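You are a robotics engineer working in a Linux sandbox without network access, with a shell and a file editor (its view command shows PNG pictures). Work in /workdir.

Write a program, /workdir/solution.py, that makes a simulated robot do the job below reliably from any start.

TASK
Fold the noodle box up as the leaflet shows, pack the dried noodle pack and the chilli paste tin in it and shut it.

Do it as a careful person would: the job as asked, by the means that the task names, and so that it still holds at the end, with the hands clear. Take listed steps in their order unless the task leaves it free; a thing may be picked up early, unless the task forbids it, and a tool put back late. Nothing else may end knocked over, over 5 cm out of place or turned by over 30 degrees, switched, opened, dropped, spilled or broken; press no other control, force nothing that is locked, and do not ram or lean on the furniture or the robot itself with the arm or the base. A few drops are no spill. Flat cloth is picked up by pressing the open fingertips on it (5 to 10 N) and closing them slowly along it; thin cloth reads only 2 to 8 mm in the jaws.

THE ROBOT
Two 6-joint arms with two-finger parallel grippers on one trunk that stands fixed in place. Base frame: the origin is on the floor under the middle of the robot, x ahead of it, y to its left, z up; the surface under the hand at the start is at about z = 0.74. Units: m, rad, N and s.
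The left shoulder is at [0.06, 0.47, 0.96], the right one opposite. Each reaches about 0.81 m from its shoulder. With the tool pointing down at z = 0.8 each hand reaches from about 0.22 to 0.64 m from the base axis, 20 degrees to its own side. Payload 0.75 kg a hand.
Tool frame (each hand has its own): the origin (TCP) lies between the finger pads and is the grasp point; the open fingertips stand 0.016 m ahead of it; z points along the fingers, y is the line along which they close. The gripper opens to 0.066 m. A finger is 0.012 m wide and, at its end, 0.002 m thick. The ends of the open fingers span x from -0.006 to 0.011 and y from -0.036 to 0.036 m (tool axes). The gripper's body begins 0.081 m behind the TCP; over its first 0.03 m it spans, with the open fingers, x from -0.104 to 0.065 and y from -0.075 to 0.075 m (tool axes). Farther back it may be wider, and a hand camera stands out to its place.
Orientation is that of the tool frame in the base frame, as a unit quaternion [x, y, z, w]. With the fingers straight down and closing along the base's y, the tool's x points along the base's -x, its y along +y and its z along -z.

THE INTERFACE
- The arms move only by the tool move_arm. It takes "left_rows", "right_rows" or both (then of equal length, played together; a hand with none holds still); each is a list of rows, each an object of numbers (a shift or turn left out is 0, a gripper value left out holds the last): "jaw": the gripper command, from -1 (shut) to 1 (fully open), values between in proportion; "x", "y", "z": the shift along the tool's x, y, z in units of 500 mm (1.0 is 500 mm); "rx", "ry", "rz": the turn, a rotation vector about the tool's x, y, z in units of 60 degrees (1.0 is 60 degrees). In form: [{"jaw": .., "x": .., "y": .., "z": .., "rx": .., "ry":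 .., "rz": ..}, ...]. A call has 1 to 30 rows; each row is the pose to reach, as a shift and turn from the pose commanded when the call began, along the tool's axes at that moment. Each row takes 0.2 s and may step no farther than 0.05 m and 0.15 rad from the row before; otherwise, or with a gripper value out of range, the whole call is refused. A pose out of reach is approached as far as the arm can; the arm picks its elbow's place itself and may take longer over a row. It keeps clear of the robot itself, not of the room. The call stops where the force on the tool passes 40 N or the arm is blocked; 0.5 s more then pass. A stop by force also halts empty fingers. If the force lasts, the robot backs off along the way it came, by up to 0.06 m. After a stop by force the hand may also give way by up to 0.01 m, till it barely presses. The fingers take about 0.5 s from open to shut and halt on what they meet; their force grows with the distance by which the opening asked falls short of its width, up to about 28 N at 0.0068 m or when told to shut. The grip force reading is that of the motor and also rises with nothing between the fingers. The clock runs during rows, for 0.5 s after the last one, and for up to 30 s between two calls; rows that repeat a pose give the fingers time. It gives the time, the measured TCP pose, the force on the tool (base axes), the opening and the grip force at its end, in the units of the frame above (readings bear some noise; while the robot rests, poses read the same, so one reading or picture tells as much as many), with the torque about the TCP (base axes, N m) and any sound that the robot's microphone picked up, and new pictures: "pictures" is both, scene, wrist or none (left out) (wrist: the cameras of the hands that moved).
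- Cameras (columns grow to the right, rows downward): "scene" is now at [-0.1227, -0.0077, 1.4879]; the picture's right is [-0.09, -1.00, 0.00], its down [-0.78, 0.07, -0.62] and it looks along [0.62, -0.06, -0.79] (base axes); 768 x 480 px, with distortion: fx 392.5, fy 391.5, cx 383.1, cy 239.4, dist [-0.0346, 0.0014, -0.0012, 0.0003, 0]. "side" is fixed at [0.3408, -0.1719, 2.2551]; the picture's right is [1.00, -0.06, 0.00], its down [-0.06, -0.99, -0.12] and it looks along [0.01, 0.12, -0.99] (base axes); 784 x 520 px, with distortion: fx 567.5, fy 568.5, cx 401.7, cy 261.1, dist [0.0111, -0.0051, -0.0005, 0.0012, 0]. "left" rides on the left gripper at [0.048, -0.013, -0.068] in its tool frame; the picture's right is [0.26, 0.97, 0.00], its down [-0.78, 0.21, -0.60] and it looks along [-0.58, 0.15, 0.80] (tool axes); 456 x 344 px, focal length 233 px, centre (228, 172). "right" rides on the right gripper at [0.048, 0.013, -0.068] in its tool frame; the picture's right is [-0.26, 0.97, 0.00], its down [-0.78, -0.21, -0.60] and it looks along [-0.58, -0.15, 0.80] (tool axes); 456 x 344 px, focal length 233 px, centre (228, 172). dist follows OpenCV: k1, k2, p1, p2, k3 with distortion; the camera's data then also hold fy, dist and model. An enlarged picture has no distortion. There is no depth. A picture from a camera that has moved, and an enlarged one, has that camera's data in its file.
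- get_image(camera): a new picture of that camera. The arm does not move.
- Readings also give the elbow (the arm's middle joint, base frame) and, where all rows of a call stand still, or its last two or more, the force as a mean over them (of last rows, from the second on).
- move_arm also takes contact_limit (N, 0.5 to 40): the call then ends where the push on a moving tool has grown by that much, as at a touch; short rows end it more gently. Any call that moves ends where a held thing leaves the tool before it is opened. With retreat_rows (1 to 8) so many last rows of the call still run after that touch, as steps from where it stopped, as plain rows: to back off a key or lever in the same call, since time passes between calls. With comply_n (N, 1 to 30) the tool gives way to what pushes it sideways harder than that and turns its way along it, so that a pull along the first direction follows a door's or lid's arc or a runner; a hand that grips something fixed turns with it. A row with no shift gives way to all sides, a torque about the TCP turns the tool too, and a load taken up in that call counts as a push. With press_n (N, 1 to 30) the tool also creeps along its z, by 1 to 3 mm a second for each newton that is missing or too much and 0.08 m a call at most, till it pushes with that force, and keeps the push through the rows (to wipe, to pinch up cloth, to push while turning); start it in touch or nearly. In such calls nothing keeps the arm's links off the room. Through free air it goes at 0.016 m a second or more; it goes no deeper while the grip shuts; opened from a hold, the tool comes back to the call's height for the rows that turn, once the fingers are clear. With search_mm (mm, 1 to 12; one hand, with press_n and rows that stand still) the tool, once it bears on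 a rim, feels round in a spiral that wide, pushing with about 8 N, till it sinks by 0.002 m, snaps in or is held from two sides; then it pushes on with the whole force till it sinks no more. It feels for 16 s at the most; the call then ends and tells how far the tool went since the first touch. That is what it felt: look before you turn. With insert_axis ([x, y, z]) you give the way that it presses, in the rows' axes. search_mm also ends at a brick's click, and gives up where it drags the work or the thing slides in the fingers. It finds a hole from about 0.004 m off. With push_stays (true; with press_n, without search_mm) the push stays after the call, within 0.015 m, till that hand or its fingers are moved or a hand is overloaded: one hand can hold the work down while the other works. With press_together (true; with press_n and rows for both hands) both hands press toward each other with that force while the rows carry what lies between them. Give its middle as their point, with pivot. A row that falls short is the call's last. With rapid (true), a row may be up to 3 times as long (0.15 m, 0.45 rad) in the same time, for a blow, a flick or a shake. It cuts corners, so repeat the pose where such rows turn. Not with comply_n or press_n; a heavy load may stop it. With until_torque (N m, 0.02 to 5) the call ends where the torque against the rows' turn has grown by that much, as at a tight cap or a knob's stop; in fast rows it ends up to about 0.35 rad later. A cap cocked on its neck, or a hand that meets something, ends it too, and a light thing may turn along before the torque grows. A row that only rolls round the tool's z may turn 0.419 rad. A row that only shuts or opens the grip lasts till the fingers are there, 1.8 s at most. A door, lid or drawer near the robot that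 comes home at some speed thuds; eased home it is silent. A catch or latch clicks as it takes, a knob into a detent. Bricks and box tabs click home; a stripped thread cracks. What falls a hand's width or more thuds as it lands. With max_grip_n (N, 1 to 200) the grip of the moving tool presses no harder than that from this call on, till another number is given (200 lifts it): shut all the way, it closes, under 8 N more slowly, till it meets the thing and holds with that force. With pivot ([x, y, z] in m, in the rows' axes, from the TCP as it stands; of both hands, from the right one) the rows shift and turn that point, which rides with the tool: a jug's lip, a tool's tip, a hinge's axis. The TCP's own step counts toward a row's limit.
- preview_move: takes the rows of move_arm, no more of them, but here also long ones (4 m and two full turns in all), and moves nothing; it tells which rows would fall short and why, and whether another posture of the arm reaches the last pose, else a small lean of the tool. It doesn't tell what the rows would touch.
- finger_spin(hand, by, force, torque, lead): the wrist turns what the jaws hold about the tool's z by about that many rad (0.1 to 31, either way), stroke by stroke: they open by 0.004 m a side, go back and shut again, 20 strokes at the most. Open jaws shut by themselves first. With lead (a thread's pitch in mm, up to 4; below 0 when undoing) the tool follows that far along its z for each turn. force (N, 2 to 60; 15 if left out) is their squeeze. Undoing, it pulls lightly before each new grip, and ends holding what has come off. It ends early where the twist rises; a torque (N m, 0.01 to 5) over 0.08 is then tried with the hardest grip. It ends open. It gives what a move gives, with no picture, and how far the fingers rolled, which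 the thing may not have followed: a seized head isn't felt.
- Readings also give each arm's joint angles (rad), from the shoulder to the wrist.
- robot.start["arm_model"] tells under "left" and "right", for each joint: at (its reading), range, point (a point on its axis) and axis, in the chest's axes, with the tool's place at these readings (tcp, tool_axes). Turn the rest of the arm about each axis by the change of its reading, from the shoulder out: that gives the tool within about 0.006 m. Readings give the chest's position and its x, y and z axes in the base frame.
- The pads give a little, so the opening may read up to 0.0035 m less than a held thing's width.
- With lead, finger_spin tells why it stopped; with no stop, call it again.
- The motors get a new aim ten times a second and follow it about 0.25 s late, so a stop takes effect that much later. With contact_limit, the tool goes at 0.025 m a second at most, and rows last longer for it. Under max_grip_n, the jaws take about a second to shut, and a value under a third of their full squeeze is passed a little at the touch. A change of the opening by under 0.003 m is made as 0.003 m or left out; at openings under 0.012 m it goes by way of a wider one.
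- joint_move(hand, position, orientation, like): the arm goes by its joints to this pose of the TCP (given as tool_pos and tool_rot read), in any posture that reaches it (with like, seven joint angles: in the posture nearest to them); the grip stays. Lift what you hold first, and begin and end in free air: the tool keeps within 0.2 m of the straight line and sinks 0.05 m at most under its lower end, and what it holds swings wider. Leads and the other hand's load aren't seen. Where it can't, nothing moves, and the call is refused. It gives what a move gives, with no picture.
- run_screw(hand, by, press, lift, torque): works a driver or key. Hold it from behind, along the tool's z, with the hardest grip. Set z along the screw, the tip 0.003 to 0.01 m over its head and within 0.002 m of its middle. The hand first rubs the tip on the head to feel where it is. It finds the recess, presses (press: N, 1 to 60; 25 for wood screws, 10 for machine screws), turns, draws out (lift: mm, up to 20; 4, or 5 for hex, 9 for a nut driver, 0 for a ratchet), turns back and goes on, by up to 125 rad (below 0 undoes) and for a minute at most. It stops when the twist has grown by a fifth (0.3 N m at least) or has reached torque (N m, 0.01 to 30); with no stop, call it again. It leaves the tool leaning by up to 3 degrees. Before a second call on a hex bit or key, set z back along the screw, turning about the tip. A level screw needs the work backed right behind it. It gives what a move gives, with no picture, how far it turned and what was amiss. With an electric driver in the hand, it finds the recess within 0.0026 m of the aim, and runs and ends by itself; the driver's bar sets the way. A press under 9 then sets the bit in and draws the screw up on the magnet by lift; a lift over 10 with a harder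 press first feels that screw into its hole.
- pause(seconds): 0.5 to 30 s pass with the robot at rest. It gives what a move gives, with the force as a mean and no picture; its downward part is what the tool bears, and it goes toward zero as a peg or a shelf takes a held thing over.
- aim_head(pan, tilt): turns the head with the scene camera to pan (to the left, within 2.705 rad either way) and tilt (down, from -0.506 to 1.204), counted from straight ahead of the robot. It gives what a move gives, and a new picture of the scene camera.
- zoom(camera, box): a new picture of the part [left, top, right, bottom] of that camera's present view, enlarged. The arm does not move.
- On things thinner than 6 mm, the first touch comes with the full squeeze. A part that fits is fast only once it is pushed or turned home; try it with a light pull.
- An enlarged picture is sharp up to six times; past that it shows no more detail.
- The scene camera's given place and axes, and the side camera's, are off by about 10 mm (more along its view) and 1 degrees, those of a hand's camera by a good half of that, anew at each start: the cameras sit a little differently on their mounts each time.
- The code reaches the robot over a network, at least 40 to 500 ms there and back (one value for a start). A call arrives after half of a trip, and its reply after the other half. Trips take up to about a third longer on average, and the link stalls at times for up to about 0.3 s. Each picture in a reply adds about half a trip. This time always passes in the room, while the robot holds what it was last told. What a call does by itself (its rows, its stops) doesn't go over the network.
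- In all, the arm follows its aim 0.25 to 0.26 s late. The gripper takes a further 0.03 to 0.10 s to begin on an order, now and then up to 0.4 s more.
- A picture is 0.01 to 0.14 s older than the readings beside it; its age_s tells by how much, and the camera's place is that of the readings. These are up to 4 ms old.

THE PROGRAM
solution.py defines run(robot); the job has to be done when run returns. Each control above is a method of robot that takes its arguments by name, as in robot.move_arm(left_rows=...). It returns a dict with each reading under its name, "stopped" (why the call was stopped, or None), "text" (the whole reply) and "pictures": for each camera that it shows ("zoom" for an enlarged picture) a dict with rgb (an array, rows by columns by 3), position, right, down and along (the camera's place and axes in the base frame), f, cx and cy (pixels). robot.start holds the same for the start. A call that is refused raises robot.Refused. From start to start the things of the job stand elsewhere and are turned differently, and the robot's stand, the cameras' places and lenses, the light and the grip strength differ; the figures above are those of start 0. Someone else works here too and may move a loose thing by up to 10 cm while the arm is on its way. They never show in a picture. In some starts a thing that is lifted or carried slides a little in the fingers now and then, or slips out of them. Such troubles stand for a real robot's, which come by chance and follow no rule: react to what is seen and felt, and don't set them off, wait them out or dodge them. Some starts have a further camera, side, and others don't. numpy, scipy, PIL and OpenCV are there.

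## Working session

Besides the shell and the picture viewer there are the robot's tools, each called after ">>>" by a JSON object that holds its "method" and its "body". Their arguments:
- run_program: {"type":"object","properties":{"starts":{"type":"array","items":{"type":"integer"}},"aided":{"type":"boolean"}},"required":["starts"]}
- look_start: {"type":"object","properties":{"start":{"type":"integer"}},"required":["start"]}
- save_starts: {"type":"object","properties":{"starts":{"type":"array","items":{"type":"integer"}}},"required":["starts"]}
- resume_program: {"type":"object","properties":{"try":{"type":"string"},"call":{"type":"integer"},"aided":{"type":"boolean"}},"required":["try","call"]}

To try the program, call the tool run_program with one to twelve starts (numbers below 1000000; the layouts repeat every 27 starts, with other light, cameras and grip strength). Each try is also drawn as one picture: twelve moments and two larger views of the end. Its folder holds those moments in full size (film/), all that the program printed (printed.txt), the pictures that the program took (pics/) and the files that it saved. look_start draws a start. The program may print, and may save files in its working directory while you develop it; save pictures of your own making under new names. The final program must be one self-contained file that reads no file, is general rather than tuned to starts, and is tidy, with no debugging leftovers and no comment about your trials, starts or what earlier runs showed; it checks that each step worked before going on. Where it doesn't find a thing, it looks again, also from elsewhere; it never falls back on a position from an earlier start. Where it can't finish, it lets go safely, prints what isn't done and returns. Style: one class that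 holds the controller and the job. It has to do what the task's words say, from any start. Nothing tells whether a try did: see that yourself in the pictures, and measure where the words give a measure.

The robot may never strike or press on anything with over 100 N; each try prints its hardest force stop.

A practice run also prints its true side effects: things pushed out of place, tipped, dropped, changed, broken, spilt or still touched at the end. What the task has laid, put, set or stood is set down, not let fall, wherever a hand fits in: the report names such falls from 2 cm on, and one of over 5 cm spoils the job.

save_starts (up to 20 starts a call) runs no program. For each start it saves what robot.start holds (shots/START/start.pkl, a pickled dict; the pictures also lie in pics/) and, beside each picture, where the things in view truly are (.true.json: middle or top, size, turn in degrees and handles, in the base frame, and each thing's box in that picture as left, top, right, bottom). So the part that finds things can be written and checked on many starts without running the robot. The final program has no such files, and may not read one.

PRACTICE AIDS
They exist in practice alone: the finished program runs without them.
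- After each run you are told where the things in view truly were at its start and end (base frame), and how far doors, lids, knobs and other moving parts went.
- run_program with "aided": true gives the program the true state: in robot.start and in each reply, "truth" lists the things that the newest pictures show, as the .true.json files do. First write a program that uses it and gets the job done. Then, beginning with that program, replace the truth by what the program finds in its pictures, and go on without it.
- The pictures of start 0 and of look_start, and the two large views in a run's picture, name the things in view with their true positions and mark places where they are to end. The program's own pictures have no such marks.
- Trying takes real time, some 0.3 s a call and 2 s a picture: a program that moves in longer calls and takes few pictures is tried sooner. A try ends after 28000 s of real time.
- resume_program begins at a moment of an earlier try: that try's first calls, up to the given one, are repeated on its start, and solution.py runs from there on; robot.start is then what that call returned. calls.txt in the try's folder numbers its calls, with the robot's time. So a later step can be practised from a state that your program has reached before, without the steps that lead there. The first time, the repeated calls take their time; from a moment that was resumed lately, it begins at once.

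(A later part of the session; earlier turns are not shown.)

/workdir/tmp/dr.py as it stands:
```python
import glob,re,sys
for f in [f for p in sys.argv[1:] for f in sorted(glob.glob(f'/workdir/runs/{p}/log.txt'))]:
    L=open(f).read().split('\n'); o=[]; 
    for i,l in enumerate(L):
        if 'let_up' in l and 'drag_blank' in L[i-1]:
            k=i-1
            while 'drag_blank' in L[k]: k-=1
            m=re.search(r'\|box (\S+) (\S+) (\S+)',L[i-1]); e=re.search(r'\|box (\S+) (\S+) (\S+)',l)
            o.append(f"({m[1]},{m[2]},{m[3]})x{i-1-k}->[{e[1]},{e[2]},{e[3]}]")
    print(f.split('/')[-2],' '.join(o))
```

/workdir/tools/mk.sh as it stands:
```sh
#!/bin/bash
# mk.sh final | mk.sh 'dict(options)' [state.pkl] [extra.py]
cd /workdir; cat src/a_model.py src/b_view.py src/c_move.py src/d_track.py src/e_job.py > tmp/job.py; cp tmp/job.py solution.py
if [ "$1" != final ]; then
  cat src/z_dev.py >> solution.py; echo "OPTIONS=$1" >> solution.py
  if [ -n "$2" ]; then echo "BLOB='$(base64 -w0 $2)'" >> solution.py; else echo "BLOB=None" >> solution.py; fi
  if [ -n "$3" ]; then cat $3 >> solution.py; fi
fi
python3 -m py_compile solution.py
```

>>> {"method": "run_program", "body": {"starts": [206,215,203,86,3,95], "aided": true}}

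```text
start 206: the program ran to its end; ended at 325 s after 169 calls; force stops 0; side effects: none; picture: runs/081_start206/film.png
truly, at the start (base frame, m): noodle box middle [0.35, 0.146, 0.741], turned -164.0 degrees; dried noodle pack middle [0.437, 0.378, 0.749], turned -57.0 degrees; noodle box inside top [0.351, 0.143, 0.742], turned -164.0 degrees; chilli paste tin middle [0.345, -0.393, 0.748], turned -145.0 degrees; noodle box left front ear middle [0.442, 0.263, 0.741], turned to -0.0 degrees (shut 90.0, open 0.0); noodle box lid middle [0.402, -0.03, 0.741], turned to 0.0 degrees (shut 90.0, open 0.0); noodle box front wall middle [0.324, 0.235, 0.741], turned to -0.0 degrees (shut 90.0, open 0.0); noodle box wall top middle [0.314, 0.268, 0.741], turned to -0.0 degrees (shut 90.0, open 0.0); noodle box inner wall middle [0.304, 0.301, 0.741], turned to -0.0 degrees (shut 90.0, open 0.0); noodle box lid tongue middle [0.422, -0.098, 0.741], turned to 0.0 degrees (shut 90.0, open 0.0); noodle box back wall middle [0.376, 0.056, 0.741], turned to -0.0 degrees (shut 90.0, open 0.0); noodle box left side middle [0.467, 0.181, 0.741], turned to 0.0 degrees (shut 90.0, open 0.0); noodle box right back ear middle [0.247, 0.038, 0.741], turned to 0.0 degrees (shut 90.0, open 0.0); noodle box left back ear middle [0.495, 0.111, 0.741], turned to 0.0 degrees (shut 90.0, open 0.0); noodle box right side middle [0.233, 0.112, 0.741], turned to 0.0 degrees (shut 90.0, open 0.0); noodle box right front ear middle [0.209, 0.194, 0.741], turned to -0.0 degrees (shut 90.0, open 0.0)
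truly, at the end (base frame, m): noodle box middle [0.429, 0.081, 0.741], turned -179.0 degrees; dried noodle pack middle [0.422, 0.439, 0.749], turned 0.0 degrees; noodle box inside top [0.429, 0.078, 0.742], turned -179.0 degrees; chilli paste tin middle [0.345, -0.393, 0.748], turned -145.0 degrees; noodle box inner wall middle [0.425, 0.243, 0.742], turned to -0.0 degrees (shut 90.0, open 0.0); noodle box right front ear middle [0.333, 0.165, 0.772], turned to -1.0 degrees (shut 90.0, open 0.0); noodle box wall top middle [0.426, 0.208, 0.741], turned to 0.8 degrees (shut 90.0, open 0.0); noodle box front wall middle [0.427, 0.173, 0.741], turned to -0.0 degrees (shut 90.0, open 0.0); noodle box lid tongue middle [0.435, -0.174, 0.741], turned to 0.6 degrees (shut 90.0, open 0.0); noodle box left front ear middle [0.519, 0.169, 0.772], turned to -1.1 degrees (shut 90.0, open 0.0); noodle box right side middle [0.336, 0.079, 0.772], turned to 86.3 degrees (shut 90.0, open 0.0); noodle box lid middle [0.434, -0.103, 0.741], turned to 0.1 degrees (shut 90.0, open 0.0)
truly, parts that move: noodle box left front ear turns from 90 (shut) to 0 (open) degrees: -0 at the start, -14.3 to 0.2 on the way, -1.1 at the end; noodle box lid turns from 90 (shut) to 0 (open) degrees: 0 at the start, 0 to 0.1 on the way, 0.1 at the end; noodle box front wall turns from 90 (shut) to 0 (open) degrees: -0 at the start, -0.1 to 0.1 on the way, -0 at the end; noodle box wall top turns from 90 (shut) to 0 (open) degrees: -0 at the start, -0 to 1.2 on the way, 0.8 at the end; noodle box inner wall turns from 90 (shut) to 0 (open) degrees: -0 at the start, -0 to -0 on the way, -0 at the end; noodle box lid tongue turns from 90 (shut) to 0 (open) degrees: 0 at the start, 0 to 0.7 on the way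, 0.6 at the end; noodle box back wall turns from 90 (shut) to 0 (open) degrees: -0 at the start, -0.6 to -0 on the way, 0 at the end; noodle box left side turns from 90 (shut) to 0 (open) degrees: 0 at the start, 0 to 148 on the way, 88.1 at the end
The box is folded, packed and shut.

start 215: the program ran to its end; ended at 346 s after 177 calls; force stops 0; side effects: none; picture: runs/081_start215/film.png
truly, at the start (base frame, m): noodle box middle [0.449, 0.093, 0.741], turned -3.0 degrees; dried noodle pack middle [0.44, 0.448, 0.749], turned 81.0 degrees; noodle box inside top [0.449, 0.096, 0.742], turned -3.0 degrees; chilli paste tin middle [0.441, -0.31, 0.748], turned -152.0 degrees; noodle box inner wall middle [0.44, -0.068, 0.741], turned to -0.0 degrees (shut 90.0, open 0.0); noodle box left front ear middle [0.323, 0.015, 0.741], turned to -0.0 degrees (shut 90.0, open 0.0); noodle box wall top middle [0.442, -0.034, 0.741], turned to -0.0 degrees (shut 90.0, open 0.0); noodle box lid middle [0.46, 0.277, 0.741], turned to 0.0 degrees (shut 90.0, open 0.0); noodle box front wall middle [0.444, 0.001, 0.741], turned to -0.0 degrees (shut 90.0, open 0.0); noodle box lid tongue middle [0.464, 0.348, 0.741], turned to 0.0 degrees (shut 90.0, open 0.0); noodle box left back ear middle [0.325, 0.176, 0.741], turned to 0.0 degrees (shut 90.0, open 0.0); noodle box back wall middle [0.455, 0.187, 0.741], turned to -0.0 degrees (shut 90.0, open 0.0); noodle box left side middle [0.327, 0.101, 0.741], turned to 0.0 degrees (shut 90.0, open 0.0); noodle box right front ear middle [0.566, 0.0, 0.741], turned to -0.0 degrees (shut 90.0, open 0.0); noodle box right back ear middle [0.582, 0.161, 0.741], turned to 0.0 degrees (shut 90.0, open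 0.0); noodle box right side middle [0.571, 0.086, 0.741], turned to 0.0 degrees (shut 90.0, open 0.0)
truly, at the end (base frame, m): noodle box middle [0.417, -0.081, 0.741], turned 0.0 degrees; dried noodle pack middle [0.44, 0.448, 0.749], turned 81.0 degrees; noodle box inside top [0.417, -0.079, 0.742], turned 0.0 degrees; chilli paste tin middle [0.42, -0.439, 0.748], turned 178.0 degrees; noodle box inner wall middle [0.416, -0.243, 0.741], turned to 0.2 degrees (shut 90.0, open 0.0); noodle box left front ear middle [0.322, -0.167, 0.772], turned to -1.0 degrees (shut 90.0, open 0.0); noodle box wall top middle [0.416, -0.209, 0.741], turned to 0.5 degrees (shut 90.0, open 0.0); noodle box front wall middle [0.416, -0.174, 0.741], turned to -0.0 degrees (shut 90.0, open 0.0); noodle box lid tongue middle [0.418, 0.173, 0.741], turned to 1.4 degrees (shut 90.0, open 0.0); noodle box right front ear middle [0.51, -0.168, 0.772], turned to -4.5 degrees (shut 90.0, open 0.0); noodle box left side middle [0.323, -0.081, 0.772], turned to 85.8 degrees (shut 90.0, open 0.0); noodle box lid middle [0.418, 0.103, 0.741], turned to 0.1 degrees (shut 90.0, open 0.0)
truly, parts that move: noodle box inner wall turns from 90 (shut) to 0 (open) degrees: -0 at the start, -0 to 0.3 on the way, 0.2 at the end; noodle box left front ear turns from 90 (shut) to 0 (open) degrees: -0 at the start, -8 to -0 on the way, -1 at the end; noodle box wall top turns from 90 (shut) to 0 (open) degrees: -0 at the start, -0.3 to 0.5 on the way, 0.5 at the end; noodle box lid turns from 90 (shut) to 0 (open) degrees: 0 at the start, 0 to 0.1 on the way, 0.1 at the end; noodle box front wall turns from 90 (shut) to 0 (open) degrees: -0 at the start, -0 to 0.1 on the way, -0 at the end; noodle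 box lid tongue turns from 90 (shut) to 0 (open) degrees: 0 at the start, 0 to 1.4 on the way, 1.4 at the end; noodle box left back ear turns from 90 (shut) to 0 (open) degrees: 0 at the start, -1.2 to 0.1 on the way, -1 at the end; noodle box back wall turns from 90 (shut) to 0 (open) degrees: -0 at the start, -0.6 to -0 on the way, 0 at the end
The box is folded, packed and shut.

start 203: the program ran to its end; ended at 383 s after 189 calls; force stops 0; side effects: none; picture: runs/081_start203/film.png
truly, at the start (base frame, m): noodle box middle [0.347, 0.141, 0.741], turned 150.0 degrees; dried noodle pack middle [0.36, 0.545, 0.749], turned 88.0 degrees; noodle box inside top [0.346, 0.138, 0.742], turned 150.0 degrees; chilli paste tin middle [0.506, -0.306, 0.748], turned 122.0 degrees; noodle box right front ear middle [0.286, 0.277, 0.741], turned to -0.0 degrees (shut 90.0, open 0.0); noodle box inner wall middle [0.429, 0.28, 0.741], turned to -0.0 degrees (shut 90.0, open 0.0); noodle box wall top middle [0.412, 0.251, 0.741], turned to -0.0 degrees (shut 90.0, open 0.0); noodle box front wall middle [0.394, 0.22, 0.741], turned to -0.0 degrees (shut 90.0, open 0.0); noodle box right side middle [0.242, 0.203, 0.741], turned to 0.0 degrees (shut 90.0, open 0.0); noodle box left front ear middle [0.496, 0.153, 0.741], turned to -0.0 degrees (shut 90.0, open 0.0); noodle box right back ear middle [0.198, 0.142, 0.741], turned to 0.0 degrees (shut 90.0, open 0.0); noodle box back wall middle [0.3, 0.06, 0.741], turned to -0.0 degrees (shut 90.0, open 0.0); noodle box left side middle [0.452, 0.079, 0.741], turned to 0.0 degrees (shut 90.0, open 0.0); noodle box left back ear middle [0.42, 0.011, 0.741], turned to 0.0 degrees (shut 90.0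, open 0.0)
truly, at the end (base frame, m): noodle box middle [0.41, 0.078, 0.741], turned 177.0 degrees; dried noodle pack middle [0.36, 0.545, 0.749], turned 88.0 degrees; noodle box inside top [0.41, 0.075, 0.742], turned 177.0 degrees; chilli paste tin middle [0.41, -0.442, 0.748], turned 106.0 degrees; noodle box inner wall middle [0.417, 0.24, 0.741], turned to -0.1 degrees (shut 90.0, open 0.0); noodle box right front ear middle [0.321, 0.168, 0.772], turned to -1.0 degrees (shut 90.0, open 0.0); noodle box wall top middle [0.416, 0.205, 0.741], turned to 0.6 degrees (shut 90.0, open 0.0); noodle box lid tongue middle [0.399, -0.176, 0.741], turned to 1.2 degrees (shut 90.0, open 0.0); noodle box front wall middle [0.414, 0.17, 0.741], turned to -0.0 degrees (shut 90.0, open 0.0); noodle box left front ear middle [0.507, 0.16, 0.772], turned to -1.2 degrees (shut 90.0, open 0.0); noodle box right side middle [0.318, 0.082, 0.772], turned to 86.9 degrees (shut 90.0, open 0.0); noodle box lid middle [0.402, -0.106, 0.741], turned to 0.1 degrees (shut 90.0, open 0.0)
truly, parts that move: noodle box right front ear turns from 90 (shut) to 0 (open) degrees: -0 at the start, -10.5 to 0.1 on the way, -1 at the end; noodle box inner wall turns from 90 (shut) to 0 (open) degrees: -0 at the start, -0.1 to -0 on the way, -0.1 at the end; noodle box wall top turns from 90 (shut) to 0 (open) degrees: -0 at the start, -0 to 0.7 on the way, 0.6 at the end; noodle box front wall turns from 90 (shut) to 0 (open) degrees: -0 at the start, -0.1 to 0.1 on the way, -0 at the end; noodle box right side turns from 90 (shut) to 0 (open) degrees: 0 at the start, 0 to 146.2 on the way, 86.9 at the end; noodle box left front ear turns from 90 (shut) to 0 (open) degrees: -0 at the start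, -14.6 to 0.3 on the way, -1.2 at the end; noodle box right back ear turns from 90 (shut) to 0 (open) degrees: 0 at the start, -5.6 to 0 on the way, -0.8 at the end; noodle box back wall turns from 90 (shut) to 0 (open) degrees: -0 at the start, -0.6 to -0 on the way, -0 at the end
The box is folded, packed and shut.

start 86: the program ran to its end; ended at 320 s after 175 calls; force stops 0; side effects: none; picture: runs/081_start86/film.png
truly, at the start (base frame, m): noodle box middle [0.371, -0.018, 0.741], turned -40.0 degrees; dried noodle pack middle [0.432, 0.34, 0.749], turned 49.0 degrees; noodle box inside top [0.372, -0.016, 0.742], turned -40.0 degrees; chilli paste tin middle [0.279, -0.37, 0.748], turned -99.0 degrees; noodle box wall top middle [0.288, -0.116, 0.741], turned to -0.0 degrees (shut 90.0, open 0.0); noodle box inner wall middle [0.266, -0.142, 0.741], turned to -0.0 degrees (shut 90.0, open 0.0); noodle box front wall middle [0.311, -0.089, 0.741], turned to -0.0 degrees (shut 90.0, open 0.0); noodle box right front ear middle [0.408, -0.163, 0.741], turned to -0.0 degrees (shut 90.0, open 0.0); noodle box left back ear middle [0.32, 0.122, 0.741], turned to 0.0 degrees (shut 90.0, open 0.0); noodle box left side middle [0.277, 0.06, 0.741], turned to 0.0 degrees (shut 90.0, open 0.0); noodle box right side middle [0.464, -0.097, 0.741], turned to 0.0 degrees (shut 90.0, open 0.0); noodle box left front ear middle [0.222, -0.006, 0.741], turned to -0.0 degrees (shut 90.0, open 0.0); noodle box back wall middle [0.431, 0.053, 0.741], turned to -0.0 degrees (shut 90.0, open 0.0); noodle box right back ear middle [0.517, -0.045, 0.741], turned to 0.0 degrees (shut 90.0, open 0.0); noodle box lid middle [0.489, 0.122, 0.741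], turned to 0.0 degrees (shut 90.0, open 0.0); noodle box lid tongue middle [0.535, 0.176, 0.741], turned to 0.0 degrees (shut 90.0, open 0.0)
truly, at the end (base frame, m): noodle box middle [0.421, -0.085, 0.741], turned 2.0 degrees; dried noodle pack middle [0.416, 0.438, 0.749], turned 0.0 degrees; noodle box inside top [0.421, -0.082, 0.742], turned 2.0 degrees; chilli paste tin middle [0.279, -0.37, 0.748], turned -99.0 degrees; noodle box inner wall middle [0.426, -0.247, 0.741], turned to -0.1 degrees (shut 90.0, open 0.0); noodle box left front ear middle [0.33, -0.174, 0.772], turned to -1.1 degrees (shut 90.0, open 0.0); noodle box wall top middle [0.425, -0.212, 0.741], turned to 0.3 degrees (shut 90.0, open 0.0); noodle box lid tongue middle [0.412, 0.17, 0.741], turned to 1.2 degrees (shut 90.0, open 0.0); noodle box front wall middle [0.424, -0.177, 0.741], turned to -0.0 degrees (shut 90.0, open 0.0); noodle box right front ear middle [0.517, -0.168, 0.772], turned to -1.2 degrees (shut 90.0, open 0.0); noodle box left side middle [0.327, -0.088, 0.772], turned to 85.6 degrees (shut 90.0, open 0.0); noodle box lid middle [0.415, 0.099, 0.741], turned to 0.1 degrees (shut 90.0, open 0.0)
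truly, parts that move: noodle box wall top turns from 90 (shut) to 0 (open) degrees: -0 at the start, -0 to 0.6 on the way, 0.3 at the end; noodle box inner wall turns from 90 (shut) to 0 (open) degrees: -0 at the start, -0.1 to -0 on the way, -0.1 at the end; noodle box front wall turns from 90 (shut) to 0 (open) degrees: -0 at the start, -0.1 to 0.1 on the way, -0 at the end; noodle box right front ear turns from 90 (shut) to 0 (open) degrees: -0 at the start, -12.8 to 0.2 on the way, -1.2 at the end; noodle box left back ear turns from 90 (shut) to 0 (open) degrees: 0 at the start, 0 to 0 on the way, 0 at the end; noodle box left side turns from 90 (shut) to 0 (open) degrees: 0 at the start, 0 to 144.3 on the way, 85.6 at the end; noodle box right side turns from 90 (shut) to 0 (open) degrees: 0 at the start, 0 to 147.3 on the way, 87.5 at the end; noodle box left front ear turns from 90 (shut) to 0 (open) degrees: -0 at the start, -6.9 to 0.1 on the way, -1.1 at the end
The box is folded, packed and shut.

start 3: the program ran to its end; ended at 316 s after 169 calls; force stops 0; side effects: none; picture: runs/081_start3/film.png
truly, at the start (base frame, m): noodle box middle [0.339, 0.032, 0.741], turned -146.0 degrees; dried noodle pack middle [0.392, 0.463, 0.749], turned -123.0 degrees; noodle box inside top [0.34, 0.029, 0.742], turned -146.0 degrees; chilli paste tin middle [0.333, -0.255, 0.748], turned 66.0 degrees; noodle box right back ear middle [0.274, -0.103, 0.741], turned to 0.0 degrees (shut 90.0, open 0.0); noodle box back wall middle [0.391, -0.046, 0.741], turned to -0.0 degrees (shut 90.0, open 0.0); noodle box lid middle [0.442, -0.121, 0.741], turned to 0.0 degrees (shut 90.0, open 0.0); noodle box right side middle [0.237,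 -0.037, 0.741], turned to 0.0 degrees (shut 90.0, open 0.0); noodle box left front ear middle [0.391, 0.171, 0.741], turned to -0.0 degrees (shut 90.0, open 0.0); noodle box lid tongue middle [0.481, -0.179, 0.741], turned to 0.0 degrees (shut 90.0, open 0.0); noodle box wall top middle [0.267, 0.137, 0.741], turned to -0.0 degrees (shut 90.0, open 0.0); noodle box inner wall middle [0.248, 0.166, 0.741], turned to -0.0 degrees (shut 90.0, open 0.0); noodle box front wall middle [0.287, 0.108, 0.741], turned to -0.0 degrees (shut 90.0, open 0.0); noodle box left side middle [0.44, 0.1, 0.741], turned to 0.0 degrees (shut 90.0, open 0.0); noodle box right front ear middle [0.189, 0.035, 0.741], turned to -0.0 degrees (shut 90.0, open 0.0); noodle box left back ear middle [0.487, 0.042, 0.741], turned to 0.0 degrees (shut 90.0, open 0.0)
truly, at the end (base frame, m): noodle box middle [0.414, 0.074, 0.741], turned -176.0 degrees; dried noodle pack middle [0.392, 0.463, 0.749], turned -123.0 degrees; noodle box inside top [0.414, 0.072, 0.742], turned -176.0 degrees; chilli paste tin middle [0.419, -0.439, 0.748], turned 21.0 degrees; noodle box inner wall middle [0.403, 0.236, 0.741], turned to -0.0 degrees (shut 90.0, open 0.0); noodle box wall top middle [0.405, 0.201, 0.741], turned to 0.5 degrees (shut 90.0, open 0.0); noodle box right front ear middle [0.315, 0.154, 0.772], turned to -1.0 degrees (shut 90.0, open 0.0); noodle box lid tongue middle [0.43, -0.18, 0.741], turned to 0.7 degrees (shut 90.0, open 0.0); noodle box front wall middle [0.407, 0.166, 0.741], turned to -0.0 degrees (shut 90.0, open 0.0); noodle box left front ear middle [0.5, 0.166, 0.772], turned to -1.1 degrees (shut 90.0, open 0.0); noodle box lid middle [0.426, -0.109, 0.741], turned to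 0.1 degrees (shut 90.0, open 0.0); noodle box right side middle [0.321, 0.068, 0.772], turned to 86.8 degrees (shut 90.0, open 0.0)
truly, parts that move: noodle box right back ear turns from 90 (shut) to 0 (open) degrees: 0 at the start, 0 to 0 on the way, 0 at the end; noodle box back wall turns from 90 (shut) to 0 (open) degrees: -0 at the start, -0.7 to -0 on the way, 0 at the end; noodle box lid turns from 90 (shut) to 0 (open) degrees: 0 at the start, 0 to 0.1 on the way, 0.1 at the end; noodle box right side turns from 90 (shut) to 0 (open) degrees: 0 at the start, 0 to 146 on the way, 86.8 at the end; noodle box left front ear turns from 90 (shut) to 0 (open) degrees: -0 at the start, -14.6 to 0.3 on the way, -1.1 at the end; noodle box lid tongue turns from 90 (shut) to 0 (open) degrees: 0 at the start, 0 to 0.8 on the way, 0.7 at the end; noodle box wall top turns from 90 (shut) to 0 (open) degrees: -0 at the start, -0 to 0.6 on the way, 0.5 at the end; noodle box inner wall turns from 90 (shut) to 0 (open) degrees: -0 at the start, -0 to -0 on the way, -0 at the end
The box is folded, packed and shut.

start 95: the program ran to its end; ended at 346 s after 176 calls; force stops 0; side effects: none; picture: runs/081_start95/film.png
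truly, at the start (base frame, m): noodle box middle [0.347, 0.141, 0.741], turned 150.0 degrees; dried noodle pack middle [0.36, 0.545, 0.749], turned 88.0 degrees; noodle box inside top [0.346, 0.138, 0.742], turned 150.0 degrees; chilli paste tin middle [0.506, -0.306, 0.748], turned 122.0 degrees; noodle box lid middle [0.254, -0.018, 0.741], turned to 0.0 degrees (shut 90.0, open 0.0); noodle box left back ear middle [0.42, 0.011, 0.741], turned to 0.0 degrees (shut 90.0, open 0.0); noodle box back wall middle [0.3, 0.06, 0.741], turned to -0.0 degrees (shut 90.0, open 0.0); noodle box lid tongue middle [0.218, -0.079, 0.741], turned to 0.0 degrees (shut 90.0, open 0.0); noodle box left side middle [0.452, 0.079, 0.741], turned to 0.0 degrees (shut 90.0, open 0.0); noodle box right back ear middle [0.198, 0.142, 0.741], turned to 0.0 degrees (shut 90.0, open 0.0); noodle box inner wall middle [0.429, 0.28, 0.741], turned to -0.0 degrees (shut 90.0, open 0.0); noodle box left front ear middle [0.496, 0.153, 0.741], turned to -0.0 degrees (shut 90.0, open 0.0); noodle box wall top middle [0.412, 0.251, 0.741], turned to -0.0 degrees (shut 90.0, open 0.0); noodle box right side middle [0.242, 0.203, 0.741], turned to 0.0 degrees (shut 90.0, open 0.0); noodle box front wall middle [0.394, 0.22, 0.741], turned to -0.0 degrees (shut 90.0, open 0.0); noodle box right front ear middle [0.286, 0.277, 0.741], turned to -0.0 degrees (shut 90.0, open 0.0)
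truly, at the end (base frame, m): noodle box middle [0.412, 0.077, 0.741], turned 176.0 degrees; dried noodle pack middle [0.36, 0.545, 0.749], turned 88.0 degrees; noodle box inside top [0.412, 0.074, 0.742], turned 176.0 degrees; chilli paste tin middle [0.41, -0.444, 0.748], turned 107.0 degrees; noodle box inner wall middle [0.423, 0.238, 0.741], turned to -0.1 degrees (shut 90.0, open 0.0); noodle box right front ear middle [0.325, 0.169, 0.772], turned to -1.0 degrees (shut 90.0, open 0.0); noodle box wall top middle [0.421, 0.204, 0.741], turned to 0.5 degrees (shut 90.0, open 0.0); noodle box lid tongue middle [0.394, -0.177, 0.741], turned to 1.2 degrees (shut 90.0, open 0.0); noodle box front wall middle [0.418, 0.169, 0.741], turned to -0.0 degrees (shut 90.0, open 0.0); noodle box left front ear middle [0.51, 0.156, 0.772], turned to -1.1 degrees (shut 90.0, open 0.0); noodle box right side middle [0.319, 0.083, 0.772], turned to 86.8 degrees (shut 90.0, open 0.0); noodle box lid middle [0.399, -0.107, 0.741], turned to 0.1 degrees (shut 90.0, open 0.0)
truly, parts that move: noodle box lid turns from 90 (shut) to 0 (open) degrees: 0 at the start, 0 to 0.1 on the way, 0.1 at the end; noodle box left back ear turns from 90 (shut) to 0 (open) degrees: 0 at the start, 0 to 0.3 on the way, 0.3 at the end; noodle box back wall turns from 90 (shut) to 0 (open) degrees: -0 at the start, -0.6 to -0 on the way, 0 at the end; noodle box lid tongue turns from 90 (shut) to 0 (open) degrees: 0 at the start, 0 to 1.4 on the way, 1.2 at the end; noodle box left side turns from 90 (shut) to 0 (open) degrees: 0 at the start, 0 to 148 on the way, 88 at the end; noodle box right back ear turns from 90 (shut) to 0 (open) degrees: 0 at the start, 0 to 0 on the way, 0 at the end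; noodle box inner wall turns from 90 (shut) to 0 (open) degrees: -0 at the start, -0.1 to -0 on the way, -0.1 at the end; noodle box left front ear turns from 90 (shut) to 0 (open) degrees: -0 at the start, -14.3 to 0.3 on the way, -1.1 at the end
The box is folded, packed and shut.
```

```bash
cd /workdir && python3 tmp/dr.py '081_*'; grep -c "out of reach" runs/081*/log.txt; for f in runs/081*/log.txt; do echo $f $(grep "drag_blank" $f | grep -o "F [0-9]* [0-9]*$" | awk '{m=$2>$3?$2:$3; printf "%s ", m}') "| prise tries" $(grep -c "OBS lift_near_side" $f) $(grep "OBS lift_near_side" $f | grep -o "S+=[0-9]*([0-9]*) moved [0-9]*"); done
```

```text
081_start203 (-77,25,25.4)x1->[7,-4,-4.6] (-3,1,4.4)x1->[2,-1,-1.7]
081_start206 (-51,85,-14.0)x1->[-6,-1,3.0]
081_start215 (17,-165,3.4)x1->[-4,8,0.1] (9,-10,-0.6)x1->[2,-1,0.1]
081_start3 (-83,3,-29.9)x1->[6,6,4.2]
081_start86 (-70,-12,34.1)x1->[-3,10,-6.0] (3,-13,6.2)x1->[1,-3,0.0]
081_start95 (-76,28,25.3)x1->[9,-2,-5.3] (-6,1,3.3)x1->[3,-1,-1.9]
runs/081_start203/log.txt:0
runs/081_start206/log.txt:0
runs/081_start215/log.txt:0
runs/081_start3/log.txt:0
runs/081_start86/log.txt:0
runs/081_start95/log.txt:0
runs/081_start203/log.txt 9 18 20 10 17 22 | prise tries 2 S+=0(0) moved 1 S+=12(12) moved 3
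runs/081_start206/log.txt 11 20 22 | prise tries 1 S+=11(11) moved 1
runs/081_start215/log.txt 11 17 18 9 14 15 | prise tries 1 S+=13(12) moved 1
runs/081_start3/log.txt 9 15 18 | prise tries 1 S+=18(17) moved 1
runs/081_start86/log.txt 10 14 18 9 15 10 | prise tries 1 S+=13(12) moved 3
runs/081_start95/log.txt 10 16 17 11 13 22 | prise tries 1 S+=13(12) moved 3
```

```bash
cd /workdir && tools/mk.sh final && cp solution.py dev/solution_082.py && rm -rf dev/src_082 && cp -r src dev/src_082
```

```text
(no output)
```

>>> {"method": "run_program", "body": {"starts": [216,217,218,219,220,221,222,223,224,225,226,233]}}

```text
start 216: the program ran to its end; ended at 883 s after 344 calls; force stops 0; side effects: none; picture: runs/082_start216/film.png
truly, at the start (base frame, m): noodle box middle [0.349, 0.09, 0.741], turned 15.0 degrees; dried noodle pack middle [0.297, 0.449, 0.749], turned -4.0 degrees; noodle box inside top [0.348, 0.093, 0.742], turned 15.0 degrees; chilli paste tin middle [0.341, -0.455, 0.748], turned -50.0 degrees; noodle box inner wall middle [0.392, -0.066, 0.741], turned to -0.0 degrees (shut 90.0, open 0.0); noodle box wall top middle [0.383, -0.032, 0.741], turned to -0.0 degrees (shut 90.0, open 0.0); noodle box front wall middle [0.373, 0.001, 0.741], turned to -0.0 degrees (shut 90.0, open 0.0); noodle box left front ear middle [0.254, -0.025, 0.741], turned to -0.0 degrees (shut 90.0, open 0.0); noodle box left side middle [0.231, 0.058, 0.741], turned to 0.0 degrees (shut 90.0, open 0.0); noodle box right front ear middle [0.489, 0.039, 0.741], turned to -0.0 degrees (shut 90.0, open 0.0); noodle box right side middle [0.467, 0.122, 0.741], turned to 0.0 degrees (shut 90.0, open 0.0); noodle box left back ear middle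 [0.205, 0.129, 0.741], turned to 0.0 degrees (shut 90.0, open 0.0); noodle box back wall middle [0.324, 0.181, 0.741], turned to -0.0 degrees (shut 90.0, open 0.0); noodle box lid middle [0.301, 0.268, 0.741], turned to 0.0 degrees (shut 90.0, open 0.0); noodle box right back ear middle [0.454, 0.197, 0.741], turned to 0.0 degrees (shut 90.0, open 0.0); noodle box lid tongue middle [0.282, 0.336, 0.741], turned to 0.0 degrees (shut 90.0, open 0.0)
truly, at the end (base frame, m): noodle box middle [0.403, -0.022, 0.741], turned 0.0 degrees; dried noodle pack middle [0.402, 0.011, 0.751], turned -180.0 degrees; chilli paste tin middle [0.378, -0.048, 0.75], turned 43.0 degrees; noodle box wall top middle [0.404, -0.08, 0.803], turned to 92.3 degrees (shut 90.0, open 0.0); noodle box lid tongue middle [0.404, -0.08, 0.793], turned to 81.5 degrees (shut 90.0, open 0.0); noodle box left front ear middle [0.34, -0.081, 0.772], turned to 91.6 degrees (shut 90.0, open 0.0); noodle box front wall middle [0.404, -0.084, 0.772], turned to 89.2 degrees (shut 90.0, open 0.0); noodle box inner wall middle [0.404, -0.076, 0.772], turned to 88.9 degrees (shut 90.0, open 0.0); noodle box right front ear middle [0.468, -0.081, 0.772], turned to 89.5 degrees (shut 90.0, open 0.0); noodle box left back ear middle [0.328, 0.036, 0.779], turned to 89.8 degrees (shut 90.0, open 0.0)
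truly, parts that move: noodle box inner wall turns from 90 (shut) to 0 (open) degrees: -0 at the start, -0 to 97.4 on the way, 88.9 at the end; noodle box wall top turns from 90 (shut) to 0 (open) degrees: -0 at the start, -0 to 102 on the way, 92.3 at the end; noodle box front wall turns from 90 (shut) to 0 (open) degrees: -0 at the start, -0.1 to 90.4 on the way, 89.2 at the end; noodle box left front ear turns from 90 (shut) to 0 (open) degrees: -0 at the start, -9.6 to 148.9 on the way, 91.6 at the end; noodle box left side turns from 90 (shut) to 0 (open) degrees: 0 at the start, 0 to 145.7 on the way, 89.3 at the end; noodle box right front ear turns from 90 (shut) to 0 (open) degrees: -0 at the start, -17.9 to 150.3 on the way, 89.5 at the end; noodle box right side turns from 90 (shut) to 0 (open) degrees: 0 at the start, 0 to 149.1 on the way, 89.5 at the end; noodle box left back ear turns from 90 (shut) to 0 (open) degrees: 0 at the start, -0.9 to 144.7 on the way, 89.8 at the end
The box is folded, packed and shut.

start 217: the program ran to its end; ended at 966 s after 358 calls; force stops 0; side effects: none; picture: runs/082_start217/film.png
truly, at the start (base frame, m): noodle box middle [0.412, 0.05, 0.741], turned 160.0 degrees; dried noodle pack middle [0.449, 0.437, 0.749], turned -53.0 degrees; noodle box inside top [0.411, 0.047, 0.742], turned 160.0 degrees; chilli paste tin middle [0.337, -0.212, 0.75], turned 42.0 degrees; noodle box right back ear middle [0.265, 0.023, 0.741], turned to 0.0 degrees (shut 90.0, open 0.0); noodle box lid middle [0.349, -0.123, 0.741], turned to 0.0 degrees (shut 90.0, open 0.0); noodle box back wall middle [0.38, -0.038, 0.741], turned to 0.0 degrees (shut 90.0, open 0.0); noodle box right front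 ear middle [0.327, 0.172, 0.741], turned to -0.0 degrees (shut 90.0, open 0.0); noodle box lid tongue middle [0.325, -0.19, 0.741], turned to -0.1 degrees (shut 90.0, open 0.0); noodle box right side middle [0.297, 0.091, 0.741], turned to -0.0 degrees (shut 90.0, open 0.0); noodle box wall top middle [0.455, 0.169, 0.741], turned to -0.0 degrees (shut 90.0, open 0.0); noodle box inner wall middle [0.467, 0.202, 0.741], turned to -0.0 degrees (shut 90.0, open 0.0); noodle box front wall middle [0.443, 0.136, 0.741], turned to -0.0 degrees (shut 90.0, open 0.0); noodle box left back ear middle [0.507, -0.065, 0.741], turned to 0.0 degrees (shut 90.0, open 0.0); noodle box left side middle [0.526, 0.008, 0.741], turned to 0.0 degrees (shut 90.0, open 0.0); noodle box left front ear middle [0.555, 0.089, 0.741], turned to 0.0 degrees (shut 90.0, open 0.0)
truly, at the end (base frame, m): noodle box middle [0.412, 0.019, 0.741], turned 179.0 degrees; dried noodle pack middle [0.412, -0.016, 0.751], turned 179.0 degrees; noodle box inside top [0.411, 0.016, 0.742], turned 179.0 degrees; chilli paste tin middle [0.388, 0.045, 0.75], turned -95.0 degrees; noodle box wall top middle [0.413, 0.077, 0.803], turned to 90.5 degrees (shut 90.0, open 0.0); noodle box lid tongue middle [0.413, 0.077, 0.793], turned to 81.6 degrees (shut 90.0, open 0.0); noodle box right front ear middle [0.349, 0.079, 0.772], turned to 90.0 degrees (shut 90.0, open 0.0); noodle box front wall middle [0.413, 0.081, 0.772], turned to 89.2 degrees (shut 90.0, open 0.0); noodle box inner wall middle [0.413, 0.073, 0.772], turned to 90.8 degrees (shut 90.0, open 0.0); noodle box right back ear middle [0.335, -0.038, 0.779], turned to 89.9 degrees (shut 90.0, open 0.0); noodle box left front ear middle [0.477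, 0.076, 0.772], turned to 89.8 degrees (shut 90.0, open 0.0)
truly, parts that move: noodle box right back ear turns from 90 (shut) to 0 (open) degrees: 0 at the start, 0 to 147.8 on the way, 89.9 at the end; noodle box lid turns from 90 (shut) to 0 (open) degrees: 0 at the start, -0.4 to 89.9 on the way, 89.9 at the end; noodle box back wall turns from 90 (shut) to 0 (open) degrees: 0 at the start, -0.8 to 90.5 on the way, 90.3 at the end; noodle box right front ear turns from 90 (shut) to 0 (open) degrees: -0 at the start, -7.9 to 151.1 on the way, 90 at the end; noodle box lid tongue turns from 90 (shut) to 0 (open) degrees: -0.1 at the start, -0.3 to 115.6 on the way, 81.6 at the end; noodle box right side turns from 90 (shut) to 0 (open) degrees: -0 at the start, -0 to 144.9 on the way, 89.1 at the end; noodle box wall top turns from 90 (shut) to 0 (open) degrees: -0 at the start, -0 to 102 on the way, 90.5 at the end; noodle box inner wall turns from 90 (shut) to 0 (open) degrees: -0 at the start, -0.1 to 105.5 on the way, 90.8 at the end
The box is folded, packed and shut.

start 218: the program ran to its end; ended at 793 s after 346 calls; force stops 0; side effects: none; picture: runs/082_start218/film.png
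truly, at the start (base frame, m): noodle box middle [0.383, -0.01, 0.741], turned -25.0 degrees; dried noodle pack middle [0.356, 0.412, 0.749], turned 54.0 degrees; noodle box inside top [0.385, -0.007, 0.742], turned -25.0 degrees; chilli paste tin middle [0.579, -0.218, 0.748], turned 85.0 degrees; noodle box left back ear middle [0.298, 0.112, 0.741], turned to 0.0 degrees (shut 90.0, open 0.0); noodle box left side middle [0.273, 0.042, 0.741], turned to 0.0 degrees (shut 90.0, open 0.0); noodle box back wall middle [0.423, 0.075, 0.741], turned to -0.0 degrees (shut 90.0, open 0.0); noodle box lid middle [0.461, 0.157, 0.741], turned to 0.0 degrees (shut 90.0, open 0.0); noodle box wall top middle [0.33, -0.125, 0.741], turned to -0.0 degrees (shut 90.0, open 0.0); noodle box inner wall middle [0.315, -0.157, 0.741], turned to -0.0 degrees (shut 90.0, open 0.0); noodle box front wall middle [0.344, -0.094, 0.741], turned to -0.0 degrees (shut 90.0, open 0.0); noodle box lid tongue middle [0.491, 0.221, 0.741], turned to 0.0 degrees (shut 90.0, open 0.0); noodle box left front ear middle [0.237, -0.037, 0.741], turned to -0.0 degrees (shut 90.0, open 0.0); noodle box right front ear middle [0.457, -0.14, 0.741], turned to -0.0 degrees (shut 90.0, open 0.0); noodle box right back ear middle [0.532, 0.003, 0.741], turned to 0.0 degrees (shut 90.0, open 0.0); noodle box right side middle [0.494, -0.062, 0.741], turned to 0.0 degrees (shut 90.0, open 0.0)
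truly, at the end (base frame, m): noodle box middle [0.412, -0.026, 0.741], turned 2.0 degrees; dried noodle pack middle [0.408, 0.008, 0.751], turned -179.0 degrees; noodle box inside top [0.412, -0.024, 0.742], turned 2.0 degrees; chilli paste tin middle [0.386, -0.054, 0.75], turned -138.0 degrees; noodle box wall top middle [0.414, -0.084, 0.803], turned to 90.8 degrees (shut 90.0, open 0.0); noodle box lid tongue middle [0.414, -0.084, 0.793], turned to 81.7 degrees (shut 90.0, open 0.0); noodle box left front ear middle [0.35, -0.087, 0.772], turned to 89.7 degrees (shut 90.0, open 0.0); noodle box front wall middle [0.414, -0.088, 0.772], turned to 89.2 degrees (shut 90.0, open 0.0); noodle box inner wall middle [0.414, -0.081, 0.772], turned to 90.4 degrees (shut 90.0, open 0.0); noodle box right front ear middle [0.478, -0.083, 0.772], turned to 89.7 degrees (shut 90.0, open 0.0)
truly, parts that move: noodle box left back ear turns from 90 (shut) to 0 (open) degrees: 0 at the start, -0.3 to 145.7 on the way, 89.9 at the end; noodle box left side turns from 90 (shut) to 0 (open) degrees: 0 at the start, 0 to 144.6 on the way, 89.1 at the end; noodle box back wall turns from 90 (shut) to 0 (open) degrees: -0 at the start, -1.2 to 90.5 on the way, 90.4 at the end; noodle box lid turns from 90 (shut) to 0 (open) degrees: 0 at the start, -0.1 to 89.8 on the way, 89.8 at the end; noodle box wall top turns from 90 (shut) to 0 (open) degrees: -0 at the start, -0 to 102.3 on the way, 90.8 at the end; noodle box inner wall turns from 90 (shut) to 0 (open) degrees: -0 at the start, -0.1 to 96.3 on the way, 90.4 at the end; noodle box front wall turns from 90 (shut) to 0 (open) degrees: -0 at the start, -0.1 to 90.5 on the way, 89.2 at the end; noodle box lid tongue turns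 from 90 (shut) to 0 (open) degrees: 0 at the start, 0 to 114.9 on the way, 81.7 at the end
The box is folded, packed and shut.

start 219: the program ran to its end; ended at 849 s after 369 calls; force stops 0; side effects: none; picture: runs/082_start219/film.png
truly, at the start (base frame, m): noodle box middle [0.339, 0.032, 0.741], turned -146.0 degrees; dried noodle pack middle [0.392, 0.463, 0.749], turned -123.0 degrees; noodle box inside top [0.34, 0.029, 0.742], turned -146.0 degrees; chilli paste tin middle [0.333, -0.255, 0.748], turned 66.0 degrees; noodle box back wall middle [0.391, -0.046, 0.741], turned to -0.0 degrees (shut 90.0, open 0.0); noodle box right back ear middle [0.274, -0.103, 0.741], turned to 0.0 degrees (shut 90.0, open 0.0); noodle box right side middle [0.237, -0.037, 0.741], turned to 0.0 degrees (shut 90.0, open 0.0); noodle box lid middle [0.442, -0.121, 0.741], turned to 0.0 degrees (shut 90.0, open 0.0); noodle box left front ear middle [0.391, 0.171, 0.741], turned to -0.0 degrees (shut 90.0, open 0.0); noodle box left back ear middle [0.487, 0.042, 0.741], turned to 0.0 degrees (shut 90.0, open 0.0); noodle box front wall middle [0.287, 0.108, 0.741], turned to -0.0 degrees (shut 90.0, open 0.0); noodle box lid tongue middle [0.481, -0.179, 0.741], turned to 0.0 degrees (shut 90.0, open 0.0); noodle box right front ear middle [0.189, 0.035, 0.741], turned to -0.0 degrees (shut 90.0, open 0.0); noodle box left side middle [0.44, 0.1, 0.741], turned to 0.0 degrees (shut 90.0, open 0.0); noodle box wall top middle [0.267, 0.137, 0.741], turned to -0.0 degrees (shut 90.0, open 0.0); noodle box inner wall middle [0.248, 0.166, 0.741], turned to -0.0 degrees (shut 90.0, open 0.0)
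truly, at the end (base frame, m): noodle box middle [0.41, 0.02, 0.741], turned 178.0 degrees; dried noodle pack middle [0.41, -0.013, 0.751], turned -2.0 degrees; noodle box inside top [0.41, 0.017, 0.742], turned 178.0 degrees; chilli paste tin middle [0.388, 0.046, 0.75], turned -66.0 degrees; noodle box wall top middle [0.411, 0.077, 0.803], turned to 91.4 degrees (shut 90.0, open 0.0); noodle box lid tongue middle [0.411, 0.077, 0.793], turned to 81.5 degrees (shut 90.0, open 0.0); noodle box right front ear middle [0.348, 0.081, 0.772], turned to 89.6 degrees (shut 90.0, open 0.0); noodle box front wall middle [0.412, 0.081, 0.772], turned to 89.3 degrees (shut 90.0, open 0.0); noodle box inner wall middle [0.411, 0.074, 0.772], turned to 89.8 degrees (shut 90.0, open 0.0); noodle box left front ear middle [0.476, 0.077, 0.772], turned to 89.6 degrees (shut 90.0, open 0.0); noodle box right back ear middle [0.332, -0.037, 0.779], turned to 89.8 degrees (shut 90.0, open 0.0)
truly, parts that move: noodle box back wall turns from 90 (shut) to 0 (open) degrees: -0 at the start, -1.1 to 90.5 on the way, 90.3 at the end; noodle box right back ear turns from 90 (shut) to 0 (open) degrees: 0 at the start, -0.2 to 146.2 on the way, 89.8 at the end; noodle box right side turns from 90 (shut) to 0 (open) degrees: 0 at the start, 0 to 146.4 on the way, 89.2 at the end; noodle box lid turns from 90 (shut) to 0 (open) degrees: 0 at the start, -0.3 to 90 on the way, 90 at the end; noodle box left front ear turns from 90 (shut) to 0 (open) degrees: -0 at the start, -12.7 to 149 on the way, 89.6 at the end; noodle box left back ear turns from 90 (shut) to 0 (open) degrees: 0 at the start, 0 to 149.7 on the way, 89.8 at the end; noodle box front wall turns from 90 (shut) to 0 (open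) degrees: -0 at the start, -0.1 to 90.5 on the way, 89.3 at the end; noodle box lid tongue turns from 90 (shut) to 0 (open) degrees: 0 at the start, 0 to 116.5 on the way, 81.5 at the end
The box is folded, packed and shut.

start 220: the program ran to its end; ended at 867 s after 386 calls; force stops 0; side effects: none; picture: runs/082_start220/film.png
truly, at the start (base frame, m): noodle box middle [0.421, 0.048, 0.741], turned 146.0 degrees; dried noodle pack middle [0.385, 0.323, 0.749], turned -3.0 degrees; noodle box inside top [0.419, 0.045, 0.742], turned 146.0 degrees; chilli paste tin middle [0.517, -0.334, 0.748], turned 82.0 degrees; noodle box lid middle [0.319, -0.106, 0.741], turned to 0.0 degrees (shut 90.0, open 0.0); noodle box lid tongue middle [0.28, -0.165, 0.741], turned to 0.0 degrees (shut 90.0, open 0.0); noodle box left back ear middle [0.487, -0.086, 0.741], turned to 0.0 degrees (shut 90.0, open 0.0); noodle box back wall middle [0.369, -0.03, 0.741], turned to -0.0 degrees (shut 90.0, open 0.0); noodle box left side middle [0.523, -0.02, 0.741], turned to 0.0 degrees (shut 90.0, open 0.0); noodle box right side middle [0.319, 0.115, 0.741], turned to 0.0 degrees (shut 90.0, open 0.0); noodle box right front ear middle [0.367, 0.187, 0.741], turned to -0.0 degrees (shut 90.0, open 0.0); noodle box right back ear middle [0.272, 0.057, 0.741], turned to 0.0 degrees (shut 90.0, open 0.0); noodle box front wall middle [0.472, 0.125, 0.741], turned to -0.0 degrees (shut 90.0, open 0.0); noodle box wall top middle [0.491, 0.154, 0.741], turned to -0.0 degrees (shut 90.0, open 0.0); noodle box left front ear middle [0.57, 0.052, 0.741], turned to -0.0 degrees (shut 90.0, open 0.0); noodle box inner wall middle [0.51, 0.183, 0.741],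 turned to -0.0 degrees (shut 90.0, open 0.0)
truly, at the end (base frame, m): noodle box middle [0.404, 0.02, 0.741], turned 178.0 degrees; dried noodle pack middle [0.403, -0.014, 0.751], turned 179.0 degrees; noodle box inside top [0.403, 0.017, 0.742], turned 178.0 degrees; chilli paste tin middle [0.38, 0.045, 0.75], turned -40.0 degrees; noodle box wall top middle [0.405, 0.078, 0.803], turned to 90.1 degrees (shut 90.0, open 0.0); noodle box lid tongue middle [0.405, 0.078, 0.793], turned to 81.7 degrees (shut 90.0, open 0.0); noodle box right front ear middle [0.341, 0.081, 0.772], turned to 90.2 degrees (shut 90.0, open 0.0); noodle box front wall middle [0.405, 0.082, 0.772], turned to 89.2 degrees (shut 90.0, open 0.0); noodle box inner wall middle [0.405, 0.075, 0.772], turned to 91.1 degrees (shut 90.0, open 0.0); noodle box left front ear middle [0.469, 0.078, 0.772], turned to 89.5 degrees (shut 90.0, open 0.0)
truly, parts that move: noodle box lid turns from 90 (shut) to 0 (open) degrees: 0 at the start, -0.2 to 89.8 on the way, 89.8 at the end; noodle box lid tongue turns from 90 (shut) to 0 (open) degrees: 0 at the start, 0 to 115.3 on the way, 81.7 at the end; noodle box left back ear turns from 90 (shut) to 0 (open) degrees: 0 at the start, -3.3 to 149.6 on the way, 89.9 at the end; noodle box back wall turns from 90 (shut) to 0 (open) degrees: -0 at the start, -0.8 to 90.4 on the way, 90.3 at the end; noodle box left side turns from 90 (shut) to 0 (open) degrees: 0 at the start, 0 to 148.4 on the way, 89 at the end; noodle box right side turns from 90 (shut) to 0 (open) degrees: 0 at the start, 0 to 146.3 on the way, 89 at the end; noodle box right front ear turns from 90 (shut) to 0 (open) degrees: -0 at the start, -10.7 to 149 on the way, 90.2 at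 the end; noodle box right back ear turns from 90 (shut) to 0 (open) degrees: 0 at the start, -1.6 to 146.6 on the way, 89.9 at the end
While packing the tin: the chilli paste tin is not where it was seen
The box is folded, packed and shut.

start 221: the program ran to its end; ended at 816 s after 349 calls; force stops 0; side effects: none; picture: runs/082_start221/film.png
truly, at the start (base frame, m): noodle box middle [0.371, -0.018, 0.741], turned -40.0 degrees; dried noodle pack middle [0.432, 0.34, 0.749], turned 49.0 degrees; noodle box inside top [0.372, -0.016, 0.742], turned -40.0 degrees; chilli paste tin middle [0.279, -0.37, 0.748], turned -99.0 degrees; noodle box left back ear middle [0.32, 0.122, 0.741], turned to 0.0 degrees (shut 90.0, open 0.0); noodle box left side middle [0.277, 0.06, 0.741], turned to 0.0 degrees (shut 90.0, open 0.0); noodle box back wall middle [0.431, 0.053, 0.741], turned to -0.0 degrees (shut 90.0, open 0.0); noodle box lid middle [0.489, 0.122, 0.741], turned to 0.0 degrees (shut 90.0, open 0.0); noodle box left front ear middle [0.222, -0.006, 0.741], turned to -0.0 degrees (shut 90.0, open 0.0); noodle box front wall middle [0.311, -0.089, 0.741], turned to -0.0 degrees (shut 90.0, open 0.0); noodle box wall top middle [0.288, -0.116, 0.741], turned to -0.0 degrees (shut 90.0, open 0.0); noodle box inner wall middle [0.266, -0.142, 0.741], turned to -0.0 degrees (shut 90.0, open 0.0); noodle box lid tongue middle [0.535, 0.176, 0.741], turned to 0.0 degrees (shut 90.0, open 0.0); noodle box right back ear middle [0.517, -0.045, 0.741], turned to 0.0 degrees (shut 90.0, open 0.0); noodle box right side middle [0.464, -0.097, 0.741], turned to 0.0 degrees (shut 90.0, open 0.0); noodle box right front ear middle [0.408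, -0.163, 0.741], turned to -0.0 degrees (shut 90.0, open 0.0)
truly, at the end (base frame, m): noodle box middle [0.405, -0.023, 0.741], turned 2.0 degrees; dried noodle pack middle [0.403, 0.009, 0.751], turned -179.0 degrees; noodle box inside top [0.405, -0.02, 0.742], turned 2.0 degrees; chilli paste tin middle [0.381, -0.05, 0.75], turned -38.0 degrees; noodle box wall top middle [0.407, -0.081, 0.803], turned to 90.5 degrees (shut 90.0, open 0.0); noodle box lid tongue middle [0.407, -0.081, 0.793], turned to 81.7 degrees (shut 90.0, open 0.0); noodle box left front ear middle [0.343, -0.083, 0.772], turned to 91.9 degrees (shut 90.0, open 0.0); noodle box front wall middle [0.407, -0.084, 0.772], turned to 89.1 degrees (shut 90.0, open 0.0); noodle box inner wall middle [0.407, -0.077, 0.772], turned to 90.8 degrees (shut 90.0, open 0.0); noodle box right front ear middle [0.471, -0.079, 0.772], turned to 91.5 degrees (shut 90.0, open 0.0)
truly, parts that move: noodle box left back ear turns from 90 (shut) to 0 (open) degrees: 0 at the start, -0.9 to 142.5 on the way, 90 at the end; noodle box left side turns from 90 (shut) to 0 (open) degrees: 0 at the start, 0 to 145.9 on the way, 89.1 at the end; noodle box back wall turns from 90 (shut) to 0 (open) degrees: -0 at the start, -0.6 to 90.5 on the way, 90.4 at the end; noodle box lid turns from 90 (shut) to 0 (open) degrees: 0 at the start, 0 to 89.8 on the way, 89.8 at the end; noodle box left front ear turns from 90 (shut) to 0 (open) degrees: -0 at the start, -9.8 to 148.9 on the way, 91.9 at the end; noodle box front wall turns from 90 (shut) to 0 (open) degrees: -0 at the start, -0.1 to 90.4 on the way, 89.1 at the end; noodle box wall top turns from 90 (shut) to 0 (open) degrees: -0 at the start, -0 to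 102.2 on the way, 90.5 at the end; noodle box inner wall turns from 90 (shut) to 0 (open) degrees: -0 at the start, -0.1 to 97.1 on the way, 90.8 at the end
The box is folded, packed and shut.

start 222: the program ran to its end; ended at 766 s after 334 calls; force stops 0; side effects: none; picture: runs/082_start222/film.png
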